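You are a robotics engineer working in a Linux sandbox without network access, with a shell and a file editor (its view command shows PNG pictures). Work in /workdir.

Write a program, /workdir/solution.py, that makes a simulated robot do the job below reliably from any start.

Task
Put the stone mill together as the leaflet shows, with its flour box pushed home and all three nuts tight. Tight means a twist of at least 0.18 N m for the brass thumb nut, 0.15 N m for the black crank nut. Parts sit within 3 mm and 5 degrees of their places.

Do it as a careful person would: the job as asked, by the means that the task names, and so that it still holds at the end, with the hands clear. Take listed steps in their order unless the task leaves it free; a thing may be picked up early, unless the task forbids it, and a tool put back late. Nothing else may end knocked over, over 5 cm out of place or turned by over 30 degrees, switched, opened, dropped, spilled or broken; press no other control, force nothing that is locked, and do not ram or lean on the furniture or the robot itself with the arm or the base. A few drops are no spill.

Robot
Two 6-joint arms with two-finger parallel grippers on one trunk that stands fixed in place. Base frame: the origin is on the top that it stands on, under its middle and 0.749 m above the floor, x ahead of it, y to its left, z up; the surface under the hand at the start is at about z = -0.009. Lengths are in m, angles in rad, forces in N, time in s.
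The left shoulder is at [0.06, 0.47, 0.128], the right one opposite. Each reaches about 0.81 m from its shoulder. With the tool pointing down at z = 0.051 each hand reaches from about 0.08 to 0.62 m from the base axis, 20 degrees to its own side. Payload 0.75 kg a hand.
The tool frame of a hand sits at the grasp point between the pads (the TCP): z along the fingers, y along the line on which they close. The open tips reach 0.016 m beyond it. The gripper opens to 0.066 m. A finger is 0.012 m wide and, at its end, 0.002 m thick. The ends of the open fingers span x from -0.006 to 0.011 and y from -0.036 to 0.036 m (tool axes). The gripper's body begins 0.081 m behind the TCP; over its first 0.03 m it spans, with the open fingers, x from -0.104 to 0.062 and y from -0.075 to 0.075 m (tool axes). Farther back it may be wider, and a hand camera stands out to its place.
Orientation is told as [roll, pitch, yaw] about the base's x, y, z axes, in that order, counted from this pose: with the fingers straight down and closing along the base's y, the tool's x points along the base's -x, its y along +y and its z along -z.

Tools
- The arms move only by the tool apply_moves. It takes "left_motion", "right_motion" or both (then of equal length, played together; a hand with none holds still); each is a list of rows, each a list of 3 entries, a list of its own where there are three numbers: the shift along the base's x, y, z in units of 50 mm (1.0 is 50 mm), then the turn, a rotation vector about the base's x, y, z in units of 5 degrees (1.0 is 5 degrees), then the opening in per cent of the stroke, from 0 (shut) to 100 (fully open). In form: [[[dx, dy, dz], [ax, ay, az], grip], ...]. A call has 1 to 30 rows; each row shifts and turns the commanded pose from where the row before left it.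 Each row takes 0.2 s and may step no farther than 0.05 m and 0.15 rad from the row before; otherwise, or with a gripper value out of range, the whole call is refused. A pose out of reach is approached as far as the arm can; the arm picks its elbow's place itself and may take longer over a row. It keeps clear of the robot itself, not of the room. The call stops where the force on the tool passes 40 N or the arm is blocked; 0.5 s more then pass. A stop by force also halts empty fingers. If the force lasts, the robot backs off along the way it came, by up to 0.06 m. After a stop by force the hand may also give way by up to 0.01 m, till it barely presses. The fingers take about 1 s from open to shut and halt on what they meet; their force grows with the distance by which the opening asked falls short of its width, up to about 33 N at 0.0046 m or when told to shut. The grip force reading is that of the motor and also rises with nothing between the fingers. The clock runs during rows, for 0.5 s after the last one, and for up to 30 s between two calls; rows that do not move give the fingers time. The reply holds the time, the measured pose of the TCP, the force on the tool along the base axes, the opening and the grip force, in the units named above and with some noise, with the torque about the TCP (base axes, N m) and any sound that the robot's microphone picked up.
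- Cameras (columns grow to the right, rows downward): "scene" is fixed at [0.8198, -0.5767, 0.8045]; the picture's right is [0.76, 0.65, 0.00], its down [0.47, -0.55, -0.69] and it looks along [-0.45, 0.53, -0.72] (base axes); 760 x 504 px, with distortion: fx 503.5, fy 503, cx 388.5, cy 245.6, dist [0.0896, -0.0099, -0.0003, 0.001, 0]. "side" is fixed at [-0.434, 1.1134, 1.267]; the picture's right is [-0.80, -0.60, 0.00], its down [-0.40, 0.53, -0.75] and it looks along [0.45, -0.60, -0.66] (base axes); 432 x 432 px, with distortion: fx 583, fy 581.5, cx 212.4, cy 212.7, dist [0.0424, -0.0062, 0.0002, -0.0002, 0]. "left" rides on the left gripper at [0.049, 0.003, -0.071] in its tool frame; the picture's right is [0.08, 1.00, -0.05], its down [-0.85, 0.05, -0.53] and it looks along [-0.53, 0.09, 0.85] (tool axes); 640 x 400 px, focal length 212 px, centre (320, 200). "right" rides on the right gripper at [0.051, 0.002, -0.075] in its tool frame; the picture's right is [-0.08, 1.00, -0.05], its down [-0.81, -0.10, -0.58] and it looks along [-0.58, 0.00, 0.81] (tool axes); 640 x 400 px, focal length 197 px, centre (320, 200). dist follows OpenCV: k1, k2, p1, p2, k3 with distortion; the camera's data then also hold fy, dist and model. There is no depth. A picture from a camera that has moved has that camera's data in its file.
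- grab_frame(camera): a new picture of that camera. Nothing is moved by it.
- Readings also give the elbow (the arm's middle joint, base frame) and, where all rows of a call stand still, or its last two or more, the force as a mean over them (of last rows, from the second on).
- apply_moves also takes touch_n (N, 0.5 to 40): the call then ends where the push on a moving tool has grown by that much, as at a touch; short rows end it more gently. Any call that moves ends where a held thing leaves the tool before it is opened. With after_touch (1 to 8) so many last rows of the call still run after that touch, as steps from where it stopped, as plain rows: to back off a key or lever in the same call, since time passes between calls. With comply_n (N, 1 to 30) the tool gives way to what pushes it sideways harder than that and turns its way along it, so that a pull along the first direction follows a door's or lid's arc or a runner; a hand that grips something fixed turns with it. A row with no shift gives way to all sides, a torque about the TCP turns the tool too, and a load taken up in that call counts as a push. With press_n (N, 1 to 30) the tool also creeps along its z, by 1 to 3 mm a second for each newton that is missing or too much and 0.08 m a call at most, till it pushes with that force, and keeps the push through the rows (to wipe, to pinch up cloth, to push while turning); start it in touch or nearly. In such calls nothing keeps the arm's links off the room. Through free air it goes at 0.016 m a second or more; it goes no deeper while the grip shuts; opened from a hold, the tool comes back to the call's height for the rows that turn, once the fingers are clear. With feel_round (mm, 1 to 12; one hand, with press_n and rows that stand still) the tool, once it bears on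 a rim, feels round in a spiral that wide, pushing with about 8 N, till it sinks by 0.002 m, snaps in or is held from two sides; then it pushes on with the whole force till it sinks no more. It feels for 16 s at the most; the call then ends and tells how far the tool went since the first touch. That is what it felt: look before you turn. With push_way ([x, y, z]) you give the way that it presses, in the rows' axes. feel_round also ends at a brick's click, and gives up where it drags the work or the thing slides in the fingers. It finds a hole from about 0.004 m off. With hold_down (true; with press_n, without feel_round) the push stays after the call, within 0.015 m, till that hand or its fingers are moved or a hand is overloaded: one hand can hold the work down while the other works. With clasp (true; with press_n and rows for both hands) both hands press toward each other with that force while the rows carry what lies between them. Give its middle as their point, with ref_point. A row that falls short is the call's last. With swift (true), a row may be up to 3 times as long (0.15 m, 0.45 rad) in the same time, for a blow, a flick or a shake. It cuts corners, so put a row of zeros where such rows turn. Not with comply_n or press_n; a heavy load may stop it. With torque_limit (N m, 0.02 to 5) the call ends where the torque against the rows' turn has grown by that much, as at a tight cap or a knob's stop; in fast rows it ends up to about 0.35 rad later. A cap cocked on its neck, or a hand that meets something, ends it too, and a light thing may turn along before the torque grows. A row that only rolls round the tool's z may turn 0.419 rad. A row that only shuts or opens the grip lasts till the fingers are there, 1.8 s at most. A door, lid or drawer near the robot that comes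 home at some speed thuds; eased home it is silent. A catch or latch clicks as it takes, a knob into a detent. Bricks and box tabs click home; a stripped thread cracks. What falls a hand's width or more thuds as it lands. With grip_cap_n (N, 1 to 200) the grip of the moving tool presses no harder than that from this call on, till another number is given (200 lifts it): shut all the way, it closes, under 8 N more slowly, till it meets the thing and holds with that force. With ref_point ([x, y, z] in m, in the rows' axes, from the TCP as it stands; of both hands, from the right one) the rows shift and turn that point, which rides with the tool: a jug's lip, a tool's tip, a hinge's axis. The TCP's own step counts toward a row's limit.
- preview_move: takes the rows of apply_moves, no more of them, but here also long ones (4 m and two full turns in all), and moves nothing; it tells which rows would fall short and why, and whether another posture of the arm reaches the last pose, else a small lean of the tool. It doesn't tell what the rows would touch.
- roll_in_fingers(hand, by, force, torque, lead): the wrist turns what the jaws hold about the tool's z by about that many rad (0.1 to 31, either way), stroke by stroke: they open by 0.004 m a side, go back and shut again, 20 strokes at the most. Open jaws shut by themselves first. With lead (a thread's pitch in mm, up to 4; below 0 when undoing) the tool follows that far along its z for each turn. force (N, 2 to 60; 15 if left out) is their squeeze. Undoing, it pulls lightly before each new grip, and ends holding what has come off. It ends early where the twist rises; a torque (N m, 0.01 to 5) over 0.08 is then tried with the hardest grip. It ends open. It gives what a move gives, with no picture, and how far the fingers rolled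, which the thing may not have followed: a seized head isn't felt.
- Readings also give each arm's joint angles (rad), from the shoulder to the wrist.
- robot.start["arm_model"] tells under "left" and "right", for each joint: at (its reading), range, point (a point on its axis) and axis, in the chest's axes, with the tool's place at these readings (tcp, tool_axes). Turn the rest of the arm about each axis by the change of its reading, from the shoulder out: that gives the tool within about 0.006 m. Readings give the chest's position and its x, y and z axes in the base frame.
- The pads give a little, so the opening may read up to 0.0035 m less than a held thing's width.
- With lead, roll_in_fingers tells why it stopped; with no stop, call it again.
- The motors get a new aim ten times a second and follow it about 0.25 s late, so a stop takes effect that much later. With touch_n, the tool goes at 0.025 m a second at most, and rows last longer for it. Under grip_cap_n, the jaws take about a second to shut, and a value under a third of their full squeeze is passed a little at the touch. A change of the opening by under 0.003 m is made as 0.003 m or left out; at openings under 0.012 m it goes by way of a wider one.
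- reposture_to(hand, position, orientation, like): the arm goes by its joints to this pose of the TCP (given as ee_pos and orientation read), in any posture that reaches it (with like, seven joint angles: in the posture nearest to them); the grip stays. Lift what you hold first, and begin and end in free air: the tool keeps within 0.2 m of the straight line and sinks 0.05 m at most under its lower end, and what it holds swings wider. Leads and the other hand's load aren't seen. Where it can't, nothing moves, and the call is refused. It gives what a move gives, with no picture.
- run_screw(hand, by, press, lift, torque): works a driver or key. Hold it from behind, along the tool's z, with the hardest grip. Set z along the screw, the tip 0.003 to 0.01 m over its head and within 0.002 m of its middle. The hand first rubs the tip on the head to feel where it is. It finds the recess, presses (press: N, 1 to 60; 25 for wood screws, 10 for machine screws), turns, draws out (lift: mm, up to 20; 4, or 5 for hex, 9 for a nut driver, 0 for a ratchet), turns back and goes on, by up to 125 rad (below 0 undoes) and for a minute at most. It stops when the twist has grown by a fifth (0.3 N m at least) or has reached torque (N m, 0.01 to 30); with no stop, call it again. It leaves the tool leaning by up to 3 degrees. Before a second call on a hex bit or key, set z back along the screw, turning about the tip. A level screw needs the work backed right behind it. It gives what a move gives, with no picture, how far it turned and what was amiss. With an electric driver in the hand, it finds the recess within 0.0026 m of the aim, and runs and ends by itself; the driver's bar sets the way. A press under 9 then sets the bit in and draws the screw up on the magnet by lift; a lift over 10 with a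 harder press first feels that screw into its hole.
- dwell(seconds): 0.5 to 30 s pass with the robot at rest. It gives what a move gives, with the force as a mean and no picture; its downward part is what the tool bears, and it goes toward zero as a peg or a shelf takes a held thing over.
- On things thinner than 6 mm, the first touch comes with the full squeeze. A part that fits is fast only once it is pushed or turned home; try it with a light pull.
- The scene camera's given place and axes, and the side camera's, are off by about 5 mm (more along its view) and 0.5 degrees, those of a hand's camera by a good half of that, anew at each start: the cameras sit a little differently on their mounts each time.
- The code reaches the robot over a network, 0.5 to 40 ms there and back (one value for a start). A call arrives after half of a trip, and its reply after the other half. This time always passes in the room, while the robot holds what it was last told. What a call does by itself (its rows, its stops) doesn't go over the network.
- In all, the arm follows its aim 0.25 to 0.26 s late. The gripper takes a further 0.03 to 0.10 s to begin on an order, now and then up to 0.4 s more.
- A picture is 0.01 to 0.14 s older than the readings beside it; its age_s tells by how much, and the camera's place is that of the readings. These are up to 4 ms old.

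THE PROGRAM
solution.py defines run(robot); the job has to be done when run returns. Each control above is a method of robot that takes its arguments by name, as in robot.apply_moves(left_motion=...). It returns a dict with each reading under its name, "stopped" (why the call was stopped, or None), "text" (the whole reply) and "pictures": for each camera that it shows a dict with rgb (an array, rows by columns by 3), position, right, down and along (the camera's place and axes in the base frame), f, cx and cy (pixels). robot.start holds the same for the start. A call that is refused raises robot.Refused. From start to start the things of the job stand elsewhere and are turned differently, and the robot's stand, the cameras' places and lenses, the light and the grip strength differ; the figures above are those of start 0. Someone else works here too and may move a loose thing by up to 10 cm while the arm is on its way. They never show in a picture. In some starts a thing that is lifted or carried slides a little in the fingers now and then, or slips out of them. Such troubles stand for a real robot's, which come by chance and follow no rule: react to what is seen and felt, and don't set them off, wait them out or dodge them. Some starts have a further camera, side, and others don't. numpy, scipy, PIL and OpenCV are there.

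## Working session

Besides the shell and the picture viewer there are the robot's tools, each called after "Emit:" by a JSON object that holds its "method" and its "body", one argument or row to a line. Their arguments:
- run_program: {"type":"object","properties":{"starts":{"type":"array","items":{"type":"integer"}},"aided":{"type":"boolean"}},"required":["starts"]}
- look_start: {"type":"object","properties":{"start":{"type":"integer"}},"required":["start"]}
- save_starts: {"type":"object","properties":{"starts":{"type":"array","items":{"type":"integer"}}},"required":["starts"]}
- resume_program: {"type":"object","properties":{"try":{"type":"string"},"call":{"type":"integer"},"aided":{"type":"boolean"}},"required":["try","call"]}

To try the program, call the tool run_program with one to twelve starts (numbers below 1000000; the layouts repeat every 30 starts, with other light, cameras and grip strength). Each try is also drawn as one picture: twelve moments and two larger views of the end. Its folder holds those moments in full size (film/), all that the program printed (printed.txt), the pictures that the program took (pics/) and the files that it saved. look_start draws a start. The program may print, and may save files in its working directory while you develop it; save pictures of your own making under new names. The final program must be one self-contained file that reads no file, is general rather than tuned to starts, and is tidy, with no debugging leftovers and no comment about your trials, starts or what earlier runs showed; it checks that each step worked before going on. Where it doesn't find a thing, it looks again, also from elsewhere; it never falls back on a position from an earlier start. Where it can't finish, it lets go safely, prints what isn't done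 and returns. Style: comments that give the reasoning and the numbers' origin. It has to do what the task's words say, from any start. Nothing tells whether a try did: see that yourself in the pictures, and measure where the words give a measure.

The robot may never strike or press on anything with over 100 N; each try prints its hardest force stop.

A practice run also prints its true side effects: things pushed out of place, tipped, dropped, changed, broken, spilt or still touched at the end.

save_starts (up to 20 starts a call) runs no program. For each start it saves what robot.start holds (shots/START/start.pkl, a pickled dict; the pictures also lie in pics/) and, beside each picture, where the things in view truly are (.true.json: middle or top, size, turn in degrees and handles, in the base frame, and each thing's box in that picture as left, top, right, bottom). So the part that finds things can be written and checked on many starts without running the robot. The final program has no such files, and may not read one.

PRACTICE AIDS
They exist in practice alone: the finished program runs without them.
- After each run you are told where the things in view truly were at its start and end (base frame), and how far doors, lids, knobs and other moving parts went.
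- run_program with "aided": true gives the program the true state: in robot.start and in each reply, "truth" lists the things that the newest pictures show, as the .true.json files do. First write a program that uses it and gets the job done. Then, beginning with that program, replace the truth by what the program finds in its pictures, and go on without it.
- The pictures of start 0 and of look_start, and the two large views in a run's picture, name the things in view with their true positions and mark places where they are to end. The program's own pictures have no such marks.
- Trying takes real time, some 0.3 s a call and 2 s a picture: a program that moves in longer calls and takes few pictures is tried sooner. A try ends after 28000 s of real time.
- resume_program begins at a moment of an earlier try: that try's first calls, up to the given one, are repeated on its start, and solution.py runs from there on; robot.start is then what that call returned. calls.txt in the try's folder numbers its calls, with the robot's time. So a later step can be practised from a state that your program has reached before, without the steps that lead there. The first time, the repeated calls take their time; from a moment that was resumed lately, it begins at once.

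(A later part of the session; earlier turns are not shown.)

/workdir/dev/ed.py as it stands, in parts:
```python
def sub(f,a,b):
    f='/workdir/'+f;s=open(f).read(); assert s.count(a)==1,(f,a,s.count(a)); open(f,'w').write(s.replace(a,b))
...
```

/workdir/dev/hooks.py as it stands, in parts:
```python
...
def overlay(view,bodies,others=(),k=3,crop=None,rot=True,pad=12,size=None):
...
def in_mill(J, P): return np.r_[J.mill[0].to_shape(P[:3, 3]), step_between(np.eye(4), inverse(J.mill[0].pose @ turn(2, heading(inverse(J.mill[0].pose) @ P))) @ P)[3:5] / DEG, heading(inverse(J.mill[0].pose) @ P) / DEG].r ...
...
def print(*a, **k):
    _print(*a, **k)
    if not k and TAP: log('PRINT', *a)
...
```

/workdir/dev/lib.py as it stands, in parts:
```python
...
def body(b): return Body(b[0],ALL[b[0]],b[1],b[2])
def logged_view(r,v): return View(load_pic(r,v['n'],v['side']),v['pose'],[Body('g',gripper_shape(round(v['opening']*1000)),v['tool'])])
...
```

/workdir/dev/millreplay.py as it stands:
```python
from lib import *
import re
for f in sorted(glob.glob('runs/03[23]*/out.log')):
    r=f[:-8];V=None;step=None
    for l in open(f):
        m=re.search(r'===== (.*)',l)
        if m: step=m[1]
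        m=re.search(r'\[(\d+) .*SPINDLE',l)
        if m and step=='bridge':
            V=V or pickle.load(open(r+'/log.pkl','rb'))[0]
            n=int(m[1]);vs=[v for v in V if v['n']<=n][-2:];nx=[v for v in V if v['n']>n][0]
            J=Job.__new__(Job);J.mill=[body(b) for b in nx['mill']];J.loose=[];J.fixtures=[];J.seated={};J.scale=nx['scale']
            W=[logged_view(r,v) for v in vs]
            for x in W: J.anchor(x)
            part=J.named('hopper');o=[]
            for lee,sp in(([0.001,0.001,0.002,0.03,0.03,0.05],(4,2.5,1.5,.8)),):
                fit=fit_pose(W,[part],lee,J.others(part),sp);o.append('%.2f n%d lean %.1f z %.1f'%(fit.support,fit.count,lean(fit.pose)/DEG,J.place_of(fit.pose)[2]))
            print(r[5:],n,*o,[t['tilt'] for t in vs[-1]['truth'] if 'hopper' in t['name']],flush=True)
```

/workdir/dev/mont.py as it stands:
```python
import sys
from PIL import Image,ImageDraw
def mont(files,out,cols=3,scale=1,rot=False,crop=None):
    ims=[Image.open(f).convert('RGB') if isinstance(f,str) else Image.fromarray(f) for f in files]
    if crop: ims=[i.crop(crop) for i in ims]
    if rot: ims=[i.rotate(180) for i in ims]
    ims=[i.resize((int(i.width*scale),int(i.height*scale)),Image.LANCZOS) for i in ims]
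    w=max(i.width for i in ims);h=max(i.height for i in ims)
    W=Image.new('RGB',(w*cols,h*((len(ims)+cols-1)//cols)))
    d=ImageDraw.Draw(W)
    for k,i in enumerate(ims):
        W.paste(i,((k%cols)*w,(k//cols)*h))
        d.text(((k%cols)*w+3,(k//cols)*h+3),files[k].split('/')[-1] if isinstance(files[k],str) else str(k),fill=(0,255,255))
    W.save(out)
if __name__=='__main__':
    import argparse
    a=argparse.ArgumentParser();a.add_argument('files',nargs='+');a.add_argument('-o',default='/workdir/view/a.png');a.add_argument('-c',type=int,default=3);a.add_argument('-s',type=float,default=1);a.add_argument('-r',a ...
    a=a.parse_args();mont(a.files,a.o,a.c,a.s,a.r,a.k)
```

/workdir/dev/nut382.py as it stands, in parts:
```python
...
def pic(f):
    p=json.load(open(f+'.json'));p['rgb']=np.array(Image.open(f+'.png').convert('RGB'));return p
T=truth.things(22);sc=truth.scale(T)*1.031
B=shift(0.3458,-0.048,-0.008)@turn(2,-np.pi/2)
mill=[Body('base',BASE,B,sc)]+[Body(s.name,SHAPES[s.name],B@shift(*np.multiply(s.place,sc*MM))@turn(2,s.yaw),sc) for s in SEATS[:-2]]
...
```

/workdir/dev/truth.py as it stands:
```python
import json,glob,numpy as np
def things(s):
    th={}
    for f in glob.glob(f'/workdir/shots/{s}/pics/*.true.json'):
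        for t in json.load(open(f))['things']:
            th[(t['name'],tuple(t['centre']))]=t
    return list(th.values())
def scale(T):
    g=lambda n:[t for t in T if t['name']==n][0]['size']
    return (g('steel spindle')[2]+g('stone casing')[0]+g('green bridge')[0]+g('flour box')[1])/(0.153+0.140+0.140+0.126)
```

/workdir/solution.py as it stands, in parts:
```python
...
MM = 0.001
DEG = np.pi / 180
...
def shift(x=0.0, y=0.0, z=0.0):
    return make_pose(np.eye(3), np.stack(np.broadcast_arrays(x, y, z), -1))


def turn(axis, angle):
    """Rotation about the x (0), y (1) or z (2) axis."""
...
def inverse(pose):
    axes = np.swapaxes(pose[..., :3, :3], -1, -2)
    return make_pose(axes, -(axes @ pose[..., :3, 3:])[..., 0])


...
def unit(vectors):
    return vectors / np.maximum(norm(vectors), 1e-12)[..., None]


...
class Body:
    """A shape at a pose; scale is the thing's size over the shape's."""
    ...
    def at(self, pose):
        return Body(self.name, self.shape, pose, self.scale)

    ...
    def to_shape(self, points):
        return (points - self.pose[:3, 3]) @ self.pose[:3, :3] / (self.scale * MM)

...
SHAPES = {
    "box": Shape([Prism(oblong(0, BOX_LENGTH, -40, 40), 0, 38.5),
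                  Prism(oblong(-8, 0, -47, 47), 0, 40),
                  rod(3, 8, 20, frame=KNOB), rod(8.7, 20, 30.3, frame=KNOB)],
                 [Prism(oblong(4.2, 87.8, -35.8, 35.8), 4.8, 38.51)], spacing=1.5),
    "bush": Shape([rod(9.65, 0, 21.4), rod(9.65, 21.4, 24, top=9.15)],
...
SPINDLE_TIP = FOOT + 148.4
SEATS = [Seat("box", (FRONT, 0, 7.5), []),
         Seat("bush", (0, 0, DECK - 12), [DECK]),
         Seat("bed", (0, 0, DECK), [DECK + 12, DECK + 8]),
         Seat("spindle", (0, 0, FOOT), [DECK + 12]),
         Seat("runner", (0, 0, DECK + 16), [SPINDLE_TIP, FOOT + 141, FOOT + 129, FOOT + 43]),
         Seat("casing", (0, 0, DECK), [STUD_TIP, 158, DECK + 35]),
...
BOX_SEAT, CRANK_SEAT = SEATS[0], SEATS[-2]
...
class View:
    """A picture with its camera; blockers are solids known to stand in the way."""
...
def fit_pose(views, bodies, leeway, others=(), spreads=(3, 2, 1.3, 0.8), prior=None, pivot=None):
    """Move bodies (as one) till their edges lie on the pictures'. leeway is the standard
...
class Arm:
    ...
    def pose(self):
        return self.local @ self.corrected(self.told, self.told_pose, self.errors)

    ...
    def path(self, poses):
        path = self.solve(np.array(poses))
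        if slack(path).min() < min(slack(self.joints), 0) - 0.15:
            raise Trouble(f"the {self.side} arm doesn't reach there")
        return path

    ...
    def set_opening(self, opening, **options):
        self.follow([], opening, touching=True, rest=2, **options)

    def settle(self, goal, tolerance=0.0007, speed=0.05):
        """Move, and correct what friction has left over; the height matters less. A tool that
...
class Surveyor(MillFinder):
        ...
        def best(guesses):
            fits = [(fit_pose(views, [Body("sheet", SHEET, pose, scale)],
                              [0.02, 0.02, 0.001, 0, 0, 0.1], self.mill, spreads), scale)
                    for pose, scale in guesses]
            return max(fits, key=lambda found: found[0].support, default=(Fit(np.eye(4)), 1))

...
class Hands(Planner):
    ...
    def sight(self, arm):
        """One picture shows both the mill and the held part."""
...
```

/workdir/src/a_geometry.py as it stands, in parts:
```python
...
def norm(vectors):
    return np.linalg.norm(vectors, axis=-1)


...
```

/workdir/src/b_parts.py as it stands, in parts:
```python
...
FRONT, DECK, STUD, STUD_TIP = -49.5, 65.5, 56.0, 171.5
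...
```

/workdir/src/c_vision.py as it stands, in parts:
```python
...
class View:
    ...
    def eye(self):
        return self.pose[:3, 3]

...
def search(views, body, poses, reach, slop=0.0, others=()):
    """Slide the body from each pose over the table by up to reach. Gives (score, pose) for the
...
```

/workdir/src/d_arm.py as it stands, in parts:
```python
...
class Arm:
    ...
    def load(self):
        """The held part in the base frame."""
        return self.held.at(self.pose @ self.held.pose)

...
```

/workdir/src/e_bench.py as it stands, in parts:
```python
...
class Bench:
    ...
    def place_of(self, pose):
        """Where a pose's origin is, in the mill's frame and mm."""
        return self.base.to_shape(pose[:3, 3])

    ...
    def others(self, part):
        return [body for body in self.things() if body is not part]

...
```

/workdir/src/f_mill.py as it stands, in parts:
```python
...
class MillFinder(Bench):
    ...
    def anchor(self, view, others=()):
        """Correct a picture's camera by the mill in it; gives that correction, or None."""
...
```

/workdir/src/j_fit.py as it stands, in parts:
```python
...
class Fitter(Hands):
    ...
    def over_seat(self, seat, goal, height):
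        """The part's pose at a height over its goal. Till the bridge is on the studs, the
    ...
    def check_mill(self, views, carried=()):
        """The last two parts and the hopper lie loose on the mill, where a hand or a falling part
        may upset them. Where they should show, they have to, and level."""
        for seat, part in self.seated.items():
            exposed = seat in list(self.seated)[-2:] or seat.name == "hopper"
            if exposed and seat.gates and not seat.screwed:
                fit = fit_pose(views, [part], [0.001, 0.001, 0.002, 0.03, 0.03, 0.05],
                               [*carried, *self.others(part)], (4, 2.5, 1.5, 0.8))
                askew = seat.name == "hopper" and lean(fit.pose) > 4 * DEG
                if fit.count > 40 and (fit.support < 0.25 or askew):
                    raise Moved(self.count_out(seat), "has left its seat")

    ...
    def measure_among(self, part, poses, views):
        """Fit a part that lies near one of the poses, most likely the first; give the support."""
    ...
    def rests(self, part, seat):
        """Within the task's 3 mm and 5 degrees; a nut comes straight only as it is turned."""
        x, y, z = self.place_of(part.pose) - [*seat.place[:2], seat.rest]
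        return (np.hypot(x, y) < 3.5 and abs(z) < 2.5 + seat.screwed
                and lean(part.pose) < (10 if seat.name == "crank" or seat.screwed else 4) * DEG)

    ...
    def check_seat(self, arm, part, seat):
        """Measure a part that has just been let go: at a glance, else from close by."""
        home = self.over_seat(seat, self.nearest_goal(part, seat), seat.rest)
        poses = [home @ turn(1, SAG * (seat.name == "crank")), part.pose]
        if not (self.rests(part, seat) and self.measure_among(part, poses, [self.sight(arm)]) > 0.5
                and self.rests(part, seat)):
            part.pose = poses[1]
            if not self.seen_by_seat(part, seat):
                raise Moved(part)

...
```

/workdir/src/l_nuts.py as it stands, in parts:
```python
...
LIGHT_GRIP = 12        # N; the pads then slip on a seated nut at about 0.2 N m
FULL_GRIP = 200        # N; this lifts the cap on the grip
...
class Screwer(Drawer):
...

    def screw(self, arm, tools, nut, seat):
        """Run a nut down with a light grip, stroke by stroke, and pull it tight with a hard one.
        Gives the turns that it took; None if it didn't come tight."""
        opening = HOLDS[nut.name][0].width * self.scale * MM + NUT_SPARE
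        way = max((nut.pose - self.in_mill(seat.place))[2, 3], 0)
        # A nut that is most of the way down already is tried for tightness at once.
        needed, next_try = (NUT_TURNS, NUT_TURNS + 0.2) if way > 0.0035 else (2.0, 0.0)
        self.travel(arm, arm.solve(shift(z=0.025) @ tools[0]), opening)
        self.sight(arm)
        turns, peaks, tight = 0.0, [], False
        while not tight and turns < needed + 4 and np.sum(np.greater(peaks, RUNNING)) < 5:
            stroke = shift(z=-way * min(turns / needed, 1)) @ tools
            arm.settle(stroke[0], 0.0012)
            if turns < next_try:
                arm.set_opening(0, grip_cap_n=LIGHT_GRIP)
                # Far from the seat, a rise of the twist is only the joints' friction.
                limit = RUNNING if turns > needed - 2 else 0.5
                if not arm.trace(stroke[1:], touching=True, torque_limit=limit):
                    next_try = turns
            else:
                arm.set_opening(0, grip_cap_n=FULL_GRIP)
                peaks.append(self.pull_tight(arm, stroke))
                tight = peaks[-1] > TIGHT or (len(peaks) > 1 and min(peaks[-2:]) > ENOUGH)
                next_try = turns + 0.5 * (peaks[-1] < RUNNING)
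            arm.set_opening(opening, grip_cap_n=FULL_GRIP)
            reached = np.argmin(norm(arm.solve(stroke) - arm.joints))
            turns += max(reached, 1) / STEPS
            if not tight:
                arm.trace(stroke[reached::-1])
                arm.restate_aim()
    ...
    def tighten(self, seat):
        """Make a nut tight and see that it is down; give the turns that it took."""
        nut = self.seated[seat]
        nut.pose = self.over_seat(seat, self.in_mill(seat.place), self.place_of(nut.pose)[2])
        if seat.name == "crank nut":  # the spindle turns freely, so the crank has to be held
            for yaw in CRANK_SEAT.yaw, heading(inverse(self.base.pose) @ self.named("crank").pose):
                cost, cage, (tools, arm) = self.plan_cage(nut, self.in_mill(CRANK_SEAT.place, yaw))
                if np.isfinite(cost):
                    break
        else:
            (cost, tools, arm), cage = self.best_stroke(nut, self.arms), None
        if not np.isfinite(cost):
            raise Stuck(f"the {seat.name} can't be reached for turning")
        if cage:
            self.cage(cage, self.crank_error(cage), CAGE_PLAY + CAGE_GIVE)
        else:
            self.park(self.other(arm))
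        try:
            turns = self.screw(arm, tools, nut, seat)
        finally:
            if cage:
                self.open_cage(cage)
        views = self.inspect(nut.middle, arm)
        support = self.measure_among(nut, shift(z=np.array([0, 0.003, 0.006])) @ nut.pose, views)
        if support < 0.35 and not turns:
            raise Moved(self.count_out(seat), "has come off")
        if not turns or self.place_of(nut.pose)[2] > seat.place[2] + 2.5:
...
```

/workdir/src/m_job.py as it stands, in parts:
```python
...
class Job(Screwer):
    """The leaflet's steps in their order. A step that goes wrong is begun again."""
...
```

View /workdir/view/a.png

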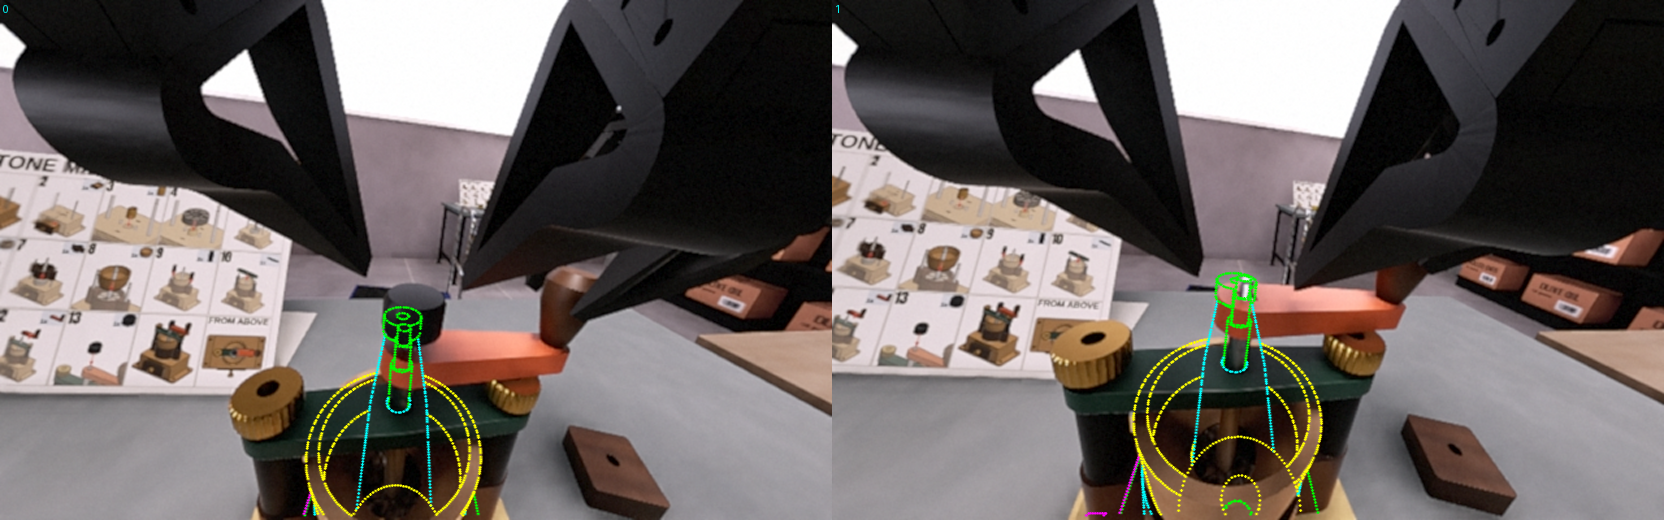

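```bash
cd /workdir && sed -i 's/-0.008)@turn(2,-np.pi\/2)/-0.008)/' dev/nut382.py && python dev/nut382.py
```

```text
1.0383774597495525 ['position', 'right', 'down', 'along', 'f', 'cx', 'cy', 'age_s', 'rgb']
(np.float64(0.4160509806606539), 1220) [ 2.94 -8.77  1.58  0.74 -0.6  -0.84]
mount 0.9219378195133746 [-0.   -0.    0.01  0.    0.   -0.  ]
(np.float64(0.46345755384425846), 1525) [ 0.44 -7.51 -0.62  0.71 -1.49 -1.5 ]
1086 pad in mill [ -0.55  -1.01 236.24] axes [[-0.76, 0.2, -0.62], [0.25, 0.97, 0.01], [0.6, -0.15, -0.79]] 204.9
1130 pad in mill [ -3.34  -0.65 211.79] axes [[-0.74, 0.2, -0.64], [0.25, 0.97, 0.0], [0.62, -0.16, -0.77]] 204.9
```

View /workdir/view/a.png

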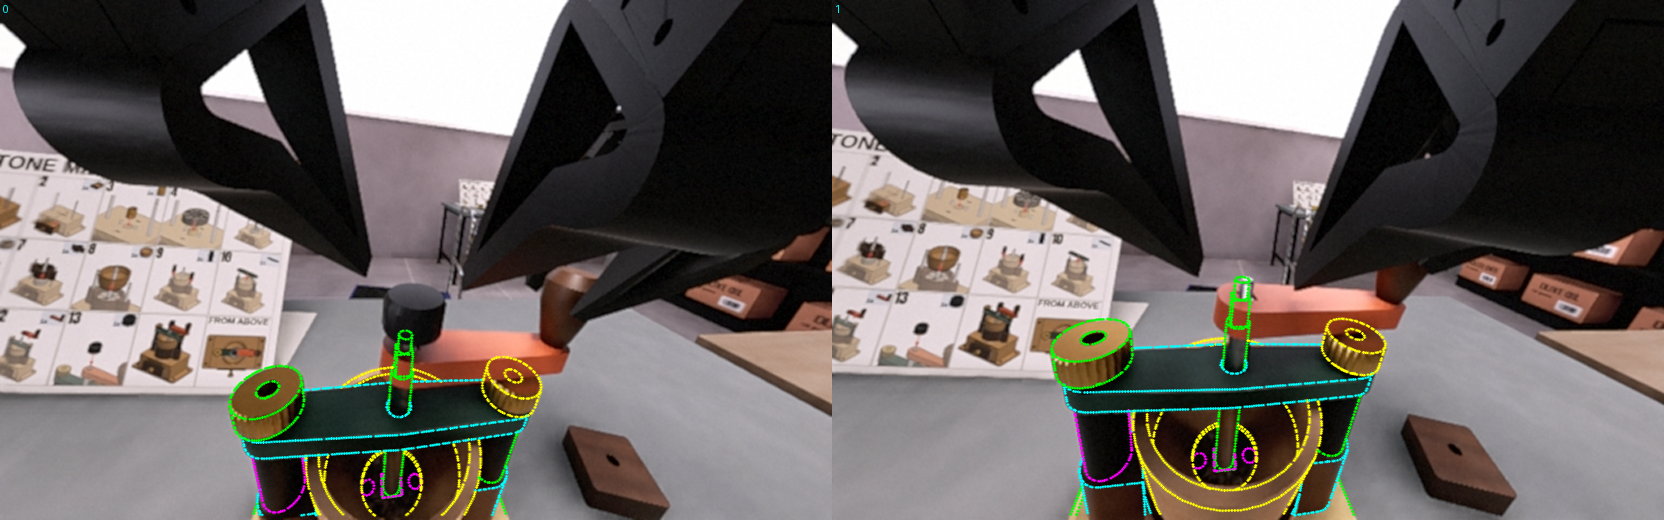

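```bash
cd /workdir && cmp solution.py backup/solution_batchH.py && cat >> dev/nut382.py <<'E'
ims=[]
crank=Body('crank',SHAPES['crank'],B@shift(*np.multiply(CRANK_SEAT.place,sc*MM))@turn(2,-81*DEG)@turn(1,6*DEG),sc)
for f in('1068_right','1071_right','1086_left'):
    p=pic('runs/037_start382/pics/'+f);v=View(p);best=None
    for d in itertools.product([-.012,0,.012],repeat=3):
        v.pose=shift(*d)@View(p).pose
        for sp in((12,8,6,4),(4,2.5,1.5,.8)):
            fit=fit_pose([v],firm,[.01]*3+[.05]*3,spreads=sp);v.pose=B@inverse(fit.pose)@v.pose
        if best is None or fit.support>best[0]: best=fit.support,fit.count,v.pose.copy()
    v.pose=best[2]
    nut=Body('crank nut',SHAPES['crank nut'],B@shift(z=(SPINDLE_TIP-1.5)*sc*MM),sc)
    for lee in([.003,.003,.003,.1,.1,.01],[.003,.003,.003,.001,.001,.01]):
        fit=fit_pose([v],[nut],lee,spreads=(8,6,4,2.5,1.5,.8))
        print(f,'anchor %.2f'%best[0],'nut %.2f'%fit.support,mill[0].to_shape(fit.pose[:3,3]),fit.pose[:2,2]/DEG,'sight',unit(nut.middle-v.eye))
    ims.append(overlay(v,[nut.at(fit.pose)],crop='auto',size=400,pad=20))
mont(ims,'view/a.png',3)
E
python dev/nut382.py | tail -6
```

```text
1068_right anchor 0.35 nut 0.48 [  2.68  -0.1  203.74] [3.3  0.56] sight [ 0.14  0.75 -0.64]
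1068_right anchor 0.35 nut 0.42 [  3.66   0.41 203.46] [0. 0.] sight [ 0.14  0.75 -0.64]
1071_right anchor 0.43 nut 0.65 [  1.79   0.13 201.69] [ 0.3 -0.9] sight [ 0.14  0.6  -0.79]
1071_right anchor 0.43 nut 0.64 [  1.86  -0.1  201.7 ] [ 0. -0.] sight [ 0.14  0.6  -0.79]
1086_left anchor 0.42 nut 0.70 [  1.31  -2.5  204.74] [ 0.62 -1.29] sight [ 0.81 -0.14 -0.57]
1086_left anchor 0.42 nut 0.68 [  1.58  -2.78 204.73] [ 0. -0.] sight [ 0.81 -0.14 -0.57]
```

View /workdir/view/a.png

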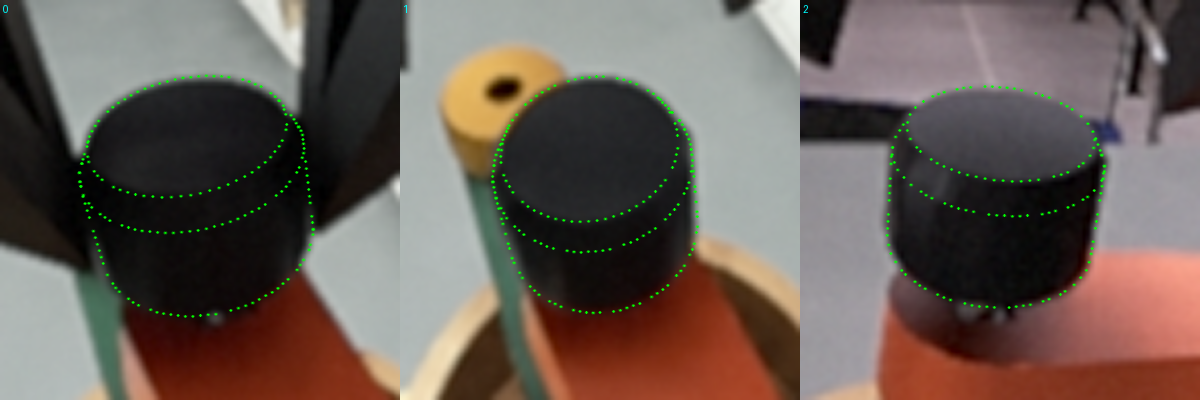

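```bash
cd /workdir && cmp solution.py backup/solution_batchH.py && echo "final build in place"; grep -h -A30 "===== crank nut" runs/036_start333/out.log | tail -16 | cut -c1-230; sed -n '120,200p' dev/hooks.py | grep -n "check_seat\|seen_by_seat\|check_mill\|measure_among" | cut -c1-260
```

```text
final build in place
[1039 2077s]     to [  0.2 201.4] err [-0.1  0.3  1.4  0.2 -0.1 -0.2] F [ 6. 10. 11.] 
[1040 2077s]   anchor [-0.3  0.1 -0.4 -0.1  0.   0. ]
[1040 2077s]   hold sup 0.59 n 113 [ 0.1 -0.  -0.1  0.2  0.  -0.1] w 22.9
[1040 2077s]  EASE crank nut True 3 [ -0.3   0.8 202.5   0.2  -0.2 -60.2] [([-3.5, 1.4, 204.2], -61, 0)]
[1043 2081s]   anchor [ 0.   0.1 -0.3 -0.   0.   0.1]
[1043 2081s]  SEEN crank nut 1 0.66 [ -0.2  -0.6 203.2   0.6   1.3 -59.8] [([-2.6, -0.8, 204.2], -61, 0)]
[1049 2095s]   anchor [-0.5 -0.3  1.2 -0.1 -0.1 -0.2]
[1049 2095s]   spot crank sup 0.93 n 251 [ 0.1 -0.2  0.1 -0.7 -0.5  0.5] z 177.4 
[1049 2095s] CRANK 3.5743719585573195 [([-0.5, -41.2, 179.9], -86, 5)]
[1050 2097s]   settle 1 [ 0.4 -0.3 -0.3  0.  -0.2 -0. ]
[1053 2100s] CAGE right 30 [([0.6, -41.3, 179.9], -86, 5)]
[1053 2100s] SCREW crank nut left arc 97.5 tilt 40 [  0.2   0.5 203.2   0.    0.    0. ]
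[1058 2109s]   anchor [ 0.1 -0.5  0.1  0.3  0.2  0.1]
[1059 2110s]   settle 1 [ 0.2 -0.6 -0.7  0.  -0.1  0. ]
[1065 2121s]   settle 1 [-0.4  0.  -1.5  0.3  0.2  0.3]
[1072 2134s]   settle 2 [ 0.  -0.5 -1.2 -0.2  0.  -0.2]
55:@after(Fitter, 'measure_among')
```

```bash
cd /workdir && cat > dev/nutreplay.py <<'E'
from lib import *
import re
for f in sorted(glob.glob('runs/%s*/out.log'%sys.argv[1])):
    r=f[:-8];V=pickle.load(open(r+'/log.pkl','rb'))[0];o=[];g=None
    for l in open(f):
        m=re.search(r'\[(\d+) .*EASE (\w+ nut) True',l)
        if m: g=[v for v in V if v['n']>int(m[1])][0]
        m=re.search(r'\[(\d+) .*SCREW (\w+ nut)',l)
        if m and g:
            s=[v for v in V if v['n']>int(m[1])]
            if not s: continue
            s=s[0];J=Job.__new__(Job);J.mill=[body(b) for b in s['mill']];J.loose=[];J.fixtures=[];J.scale=s['scale']
            nut=[b for b in J.mill if b.name==m[2]][-1];J.mill.remove(nut);J.loose=[nut]
            W=[logged_view(r,v) for v in(g,s)]
            for x in W: J.anchor(x)
            p0=J.place_of(nut.pose);sup=J.measure_among(nut,[nut.pose],W);p=J.place_of(nut.pose)
            a=np.arccos(np.dot(*[unit(nut.middle-x.eye) for x in W]))/DEG
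            o.append('%s %.1f z%.1f (%d)'%(m[2][0],norm((p-p0)[:2]),p[2]-(SPINDLE_TIP if 'crank' in m[2] else STUD_TIP),a));g=None
    print(r[5:],*o,sep=' | ',flush=True)
E
cat > dev/pillarreplay.py <<'E'
from lib import *
for f in sorted(glob.glob('runs/%s*/out.log'%sys.argv[1])):
    r=f[:-8];V=pickle.load(open(r+'/log.pkl','rb'))[0];was=False;o=[]
    for v in V:
        h=v['held'][v['side']]
        over=h is not None and any(b[0]=='pillar' for b in v['mill']) and norm((v['tool']@h[1])[:2,3]-v['mill'][0][1][:2,3])<.07
        if over and not was:
            J=Job.__new__(Job);J.mill=[body(b) for b in v['mill']];J.loose=[];J.fixtures=[];J.seated={};J.scale=v['scale']
            W=logged_view(r,v);L=body(h);c=J.anchor(W,[L.at(v['tool']@L.pose)]);c=np.eye(4) if c is None else c
            o.append(h[0][:2]+h[0][-1])
            for part in [b for b in J.mill if b.name=='pillar']:
                fit=fit_pose([W],[part],[0.001,0.001,0.002,0.03,0.03,0.05],[L.at(c@v['tool']@L.pose),*J.others(part)],(4,2.5,1.5,.8))
                o.append('%d'%(100*fit.support) if fit.count>40 else '-')
        was=over
    print(r[5:],*o,flush=True)
E
(timeout 400 python dev/nutreplay.py '03[36]' > /tmp/n.txt 2>&1 &) ; timeout 400 python dev/pillarreplay.py '03[36]' 2>&1 | tail -26; sleep 5; tail -26 /tmp/n.txt
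```

```text
033_start301 pir 77 bre - - tht - - tht - - crk - - crt - -
033_start302 pir 79 bre - - tht - - tht - - crk - - crt - -
033_start303 pir 74 bre - - tht - - tht - - crk - - crt - -
033_start317 pir - bre - - tht - - tht - - crk - - crt - -
033_start322 pir 79 bre - - tht - - tht - - crk - - crt - -
033_start323 pir - bre - - bre - 72 tht - - tht - - crk - - crt - -
033_start324 pir 66 bre - - tht - - tht - - crk - - crt - -
033_start325 pir 63 bre - - bre - - bre - - tht - - tht - - crk - -
033_start326 pir - bre - - tht - - tht - - crk - - crt - -
033_start327 pir 78 bre - - tht - - tht - - crk - - crk - - crk - - crt - -
033_start328 pir 73 bre - - tht - - tht - - crk - - crt - -
033_start329 pir - bre - - tht - - tht - - crk - - crt - -
036_start333 pir 82 bre - - tht - - tht - - crk - - crt - -
036_start334 pir - bre - - tht - - tht - - crk - - crt - -
036_start335 pir - bre - - bre - - tht - - tht - - crk - - crt - -
036_start337 pir - hor - 55 bre - - tht - - tht - - crk - - crt - -
036_start338 pir - bre - - tht - - tht - - crk - - crt - -
036_start339 pir - bre - - tht - - tht - - crk - - crt - -
036_start340 pir 69 bre - - tht - - tht - - crk - - crt - -
036_start343 pir - hor - pir - bre - - tht - - tht - - crk - - crt - -
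036_start346 pir 66 bre - - tht - - tht - - crk - - crt - -
036_start353 pir - bre - - tht 74 - tht - - crk - - crt - -
036_start355 pir - bre - - tht - - tht - - crk - - crt - -
036_start357 pir 70 bre - - tht - - hor - 73 tht - - tht - - crk - - crt - -
033_start301 | t 0.3 z-1.4 (37) | t 0.8 z-0.2 (34) | c 0.8 z-0.4 (55)
033_start302 | t 0.1 z0.7 (22) | t 0.4 z0.1 (38) | c 0.3 z-1.6 (64)
033_start303 | t 0.7 z-0.6 (22) | t 0.7 z0.5 (47)
033_start317 | t 0.7 z-0.4 (12) | t 0.4 z-1.8 (19) | c 1.4 z-1.6 (18)
033_start322 | t 0.5 z-1.6 (46) | t 0.9 z-0.5 (43) | c 1.5 z0.9 (50)
033_start323 | t 0.5 z-0.1 (30) | t 0.4 z-4.2 (17) | c 1.0 z-1.7 (32)
033_start324 | t 0.2 z-1.1 (28) | t 0.7 z-0.6 (46) | c 0.5 z-0.6 (48)
033_start325 | t 0.8 z-2.1 (25) | t 1.2 z-2.9 (53)
033_start326 | t 0.1 z-1.6 (36) | t 0.9 z-1.6 (9) | c 0.9 z0.2 (43)
033_start327 | t 1.3 z-0.6 (44) | t 0.7 z-2.0 (8) | c 1.6 z-2.0 (51)
033_start328 | t 0.4 z-0.3 (42) | t 0.9 z-0.8 (10) | c 0.8 z-0.2 (44)
033_start329 | t 0.1 z0.7 (52) | t 0.5 z0.4 (50) | c 0.7 z-2.4 (63)
036_start333 | t 0.4 z0.2 (26) | t 0.2 z-0.3 (50) | c 1.3 z-1.9 (38)
036_start334 | t 0.4 z0.8 (15) | t 0.6 z-0.5 (50) | c 1.3 z-1.0 (53)
036_start335 | t 1.1 z0.1 (40) | t 0.7 z-0.3 (54) | c 1.4 z-2.1 (27)
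036_start337 | t 1.4 z-0.1 (17) | t 0.6 z-0.8 (18) | c 0.4 z-3.0 (42)
036_start338 | t 0.9 z-1.0 (20) | t 0.7 z-1.7 (56) | c 1.2 z0.5 (31)
036_start339 | t 0.6 z-2.3 (54) | t 1.0 z-3.0 (29) | c 1.2 z-3.4 (62)
036_start340 | t 0.4 z-1.2 (49) | t 0.8 z-1.7 (55) | c 1.4 z-0.9 (42)
036_start343 | t 0.2 z1.4 (17) | t 0.5 z0.6 (27) | c 1.8 z-0.3 (47)
036_start346 | t 1.0 z-0.9 (41) | t 0.4 z-1.7 (8) | c 1.4 z-1.0 (32)
036_start353 | t 0.1 z-0.5 (36) | t 0.4 z-2.2 (15) | c 1.8 z1.7 (9)
036_start355 | t 0.2 z0.0 (21) | t 0.3 z-0.9 (51) | c 0.4 z-0.6 (57)
036_start357 | t 0.2 z-1.2 (47) | t 0.3 z-1.6 (11) | c 2.6 z-1.5 (43)
```

```bash
cd /workdir && grep -h "SEEN crank nut 2" runs/03[0-6]*/out.log | awk '{print $7}' | sort -n | tr '\n' ' '; echo; grep -h "SEEN crank nut 2" runs/03[2-6]*/out.log | sed 's/.*nut 2 [0-9.]* \[//' | awk '{printf "%.1f\n", sqrt($1*$1+$2*$2)}' | sort -n | tr '\n' ' '; echo
sed -e "s/03\[23\]/036/" -e "s/part=J.named('hopper');o=\[\]/o=[]/" -e "s/for lee,sp in((\(.*\)),):/for part,lee,sp in [(b,\1) for b in J.mill if b.name=='pillar']:/" dev/millreplay.py > dev/millreplay3.py; timeout 200 python dev/millreplay3.py | cut -c1-100; cat dev/ed.py
```

```text
0.45 0.52 0.53 0.54 0.55 0.56 0.57 0.57 0.58 0.59 0.59 0.59 0.59 0.60 0.60 0.60 0.60 0.61 0.61 0.61 0.61 0.62 0.62 0.63 0.63 0.64 0.64 0.64 0.65 0.65 0.65 0.65 0.65 0.66 0.66 0.66 0.67 0.67 0.69 0.69 0.71 
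0.2 0.2 0.3 0.6 0.8 0.8 0.9 0.9 1.0 1.0 1.0 1.0 1.1 1.1 1.2 1.3 1.3 1.3 1.3 1.4 1.4 1.5 1.5 1.5 1.5 1.6 1.6 1.7 1.8 1.9 1.9 2.0 2.0 2.1 2.1 2.4 3.1 
036_start333 578 0.69 n107 lean 0.6 z 109.8 0.75 n236 lean 1.1 z 110.3 [0]
036_start333 614 0.70 n250 lean 0.2 z 110.2 0.73 n173 lean 0.9 z 109.9 [0]
036_start334 564 0.64 n202 lean 1.1 z 109.7 0.57 n206 lean 0.9 z 110.2 [0]
036_start335 778 0.59 n109 lean 0.3 z 108.8 0.00 n0 lean 0.0 z 109.5 [0]
036_start335 831 0.58 n130 lean 0.9 z 110.7 0.65 n107 lean 0.9 z 109.7 [0]
036_start335 920 0.58 n120 lean 0.4 z 109.9 0.00 n0 lean 0.0 z 109.5 [0]
036_start335 960 0.64 n118 lean 1.1 z 110.3 0.60 n162 lean 0.7 z 110.0 [0]
036_start337 646 0.46 n166 lean 0.6 z 109.6 0.67 n92 lean 1.4 z 110.4 [11]
036_start337 687 0.75 n133 lean 0.7 z 108.7 0.80 n74 lean 0.4 z 109.3 [0]
036_start337 736 0.76 n133 lean 0.6 z 108.8 0.72 n117 lean 0.3 z 109.3 [0]
036_start337 775 0.75 n135 lean 0.6 z 108.7 0.79 n77 lean 0.3 z 109.3 [0]
036_start338 611 0.67 n244 lean 1.1 z 110.5 0.62 n100 lean 0.5 z 110.2 [0]
036_start339 664 0.62 n193 lean 0.9 z 109.4 0.70 n181 lean 1.5 z 109.0 [0]
036_start340 643 0.62 n208 lean 0.6 z 110.0 0.70 n153 lean 0.2 z 109.8 [0]
036_start343 697 0.60 n199 lean 1.2 z 109.9 0.64 n216 lean 0.6 z 109.6 [0]
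036_start346 669 0.54 n173 lean 1.3 z 110.1 0.61 n201 lean 1.1 z 109.5 [0]
036_start353 677 0.68 n162 lean 1.2 z 109.4 0.66 n116 lean 0.6 z 109.0 [0]
036_start355 625 0.70 n279 lean 0.7 z 110.2 0.73 n182 lean 1.0 z 111.2 [0]
036_start357 624 0.74 n102 lean 0.7 z 110.0 0.69 n55 lean 0.6 z 109.7 [0]
def sub(f,a,b):
    f='/workdir/'+f;s=open(f).read(); assert s.count(a)==1,(f,a,s.count(a)); open(f,'w').write(s.replace(a,b))
def between(f,a,b,new):
    f='/workdir/'+f;s=open(f).read(); assert s.count(a)==1,(f,a,s.count(a)); i=s.index(a); j=s.index(b,i+1) if b else len(s); open(f,'w').write(s[:i]+new+s[j:])
```

```bash
cd /workdir && python - <<'E'
import sys; sys.path.insert(0,'dev')
from ed import *
sub('src/j_fit.py','''        for seat, part in self.seated.items():
            exposed = seat in list(self.seated)[-2:] or seat.name == "hopper"
            if exposed and seat.gates and not seat.screwed:
''','''        last_two = sorted(self.seated, key=SEATS.index)[-2:]
        for seat, part in self.seated.items():
            if (seat in last_two or seat.name == "hopper") and seat.gates and not seat.screwed:
''')
sub('src/j_fit.py','''        """Measure a part that has just been let go: at a glance, else from close by."""
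''','''        """Measure a part that has just been let go: at a glance, else from close by. One picture
        doesn't tell a crank nut that has sunk onto its thread from one that stands 3 mm nearer."""
''')
sub('src/j_fit.py','''        if not (self.rests(part, seat) and self.measure_among(part, poses, [self.sight(arm)]) > 0.5
                and self.rests(part, seat)):
''','''        plain = seat.name != "crank nut" and self.rests(part, seat)
        if not (plain and self.measure_among(part, poses, [self.sight(arm)]) > 0.5
                and self.rests(part, seat)):
''')
sub('src/l_nuts.py','''    def screw(self, arm, tools, nut, seat):
        """Run a nut down with a light grip, stroke by stroke, and pull it tight with a hard one.
        Gives the turns that it took; None if it didn't come tight."""
''','''    def screw(self, arm, tools, nut, seat, aside):
        """Run a nut down with a light grip, stroke by stroke, and pull it tight with a hard one.
        Gives the turns that it took; None if it didn't come tight. A loose nut that was seen
        aside of the axis is first taken halfway there: the pictures err by as much as it strays."""
''')
sub('src/l_nuts.py','''            arm.settle(stroke[0], 0.0012)
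            if turns < next_try:
                arm.set_opening(0, grip_cap_n=LIGHT_GRIP)
''','''            arm.settle(shift(*aside / 2 * (0 == turns < next_try)) @ stroke[0], 0.0012)
            arm.set_opening(0, grip_cap_n=LIGHT_GRIP if turns < next_try else FULL_GRIP)
            if arm.opening < opening / 3:  # there is no nut between the fingers
                arm.set_opening(opening, grip_cap_n=FULL_GRIP)
                break
            if turns < next_try:
''')
sub('src/l_nuts.py','''                arm.set_opening(0, grip_cap_n=FULL_GRIP)
                peaks''','''                peaks''')
sub('src/l_nuts.py','''        nut = self.seated[seat]
        nut.pose = self.over_seat(seat, self.in_mill(seat.place), self.place_of(nut.pose)[2])
''','''        nut = self.seated[seat]
        seen = nut.pose
        nut.pose = self.over_seat(seat, self.in_mill(seat.place), self.place_of(seen)[2])
''')
sub('src/l_nuts.py','turns = self.screw(arm, tools, nut, seat)','turns = self.screw(arm, tools, nut, seat, (seen - nut.pose)[:2, 3])')
E
grep -n "'screw'" -A2 dev/hooks.py dev/dry.py | cut -c1-200; grep -n "def shift" -A6 src/a_geometry.py; grep -n "grip_width\|opening" dev/dry.py | cut -c1-200; dev/build.sh; awk 'length>100' solution.py | wc -l; cat dev/par.sh
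```

```text
dev/hooks.py:185:@after(Screwer, 'screw', lambda s, arm, T, nut, seat: log('SCREW', nut.name, arm.side, 'arc', 7.5 * (len(T) - 1), 'tilt', round(180 - lean(T[0]) / DEG), in_mill(s, nut.pose)))
dev/hooks.py-186-def _(s, r, *a): log(' SCREWED', r)
dev/hooks.py-187-@after(Screwer, 'cage')
46:def shift(x=0.0, y=0.0, z=0.0):
47-    return make_pose(np.eye(3), np.stack(np.broadcast_arrays(x, y, z), -1))
48-
49-
50-def turn(axis, angle):
51-    """Rotation about the x (0), y (1) or z (2) axis."""
52-    i, j = (axis + 1) % 3, (axis + 2) % 3
12:            if a.side+'_motion' in k and a.grip==0: s.r[a.side+'_grip_width']=r[a.side+'_grip_width']=max(s.w-.0013,0)
0
#!/bin/bash
# par.sh script args... : split args over two processes
s=$1; shift; L=("$@"); h=$(( (${#L[@]}+1)/2 )); export OMP_NUM_THREADS=1 OPENBLAS_NUM_THREADS=1
python $s ${L[@]:0:$h} > /tmp/par_a.txt 2>&1 & python $s ${L[@]:$h} > /tmp/par_b.txt 2>&1; wait; cat /tmp/par_a.txt /tmp/par_b.txt
```

```bash
cd /workdir && sed -i 's/lambda s, arm, T, nut, seat: log/lambda s, arm, T, nut, seat, aside: log/' dev/hooks.py && cat src/*.py | cmp - solution.py && timeout 400 dev/par.sh dev/dry.py 3 22 2>&1 | tail -12 | cut -c1-250; grep -n "s.w\b\|\.w=" dev/dry.py | cut -c1-200; cat src/*.py | cmp - solution.py && echo final
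```

```text
3 96s sim 1791 [runR4.0/0 [busL5.8/30 !2s !5s !3s casR4.6/20 [briR0.4/35 
     At the bridge: the bridge had to be dragged into reach. briR4.6/40 <r a293 t0> <l a135 t30> <r a300 t0> !2s cager0>-90 <l a98 t40>
22 84s sim 1766 [bedR4.4/0 !3s !3s [runR5.6/0 runR5.0/40 !6s !4s <r a285 t0> <l a135 t20> <r a293 t0> cager0>-90 <l a98 t40>
12:            if a.side+'_motion' in k and a.grip==0: s.r[a.side+'_grip_width']=r[a.side+'_grip_width']=max(s.w-.0013,0)
19:    def reach_for(s,part,plan,*o): s.robot.r.w=plan.width;s.o.append('%s%s%.1f/%d'%('['*bool(norm(plan.goal[:2,3]-s.mill[0].pose[:2,3])>.1),part.name[:3]+'N'*('nut' in part.name)+plan.arm.side[0].u
final
```

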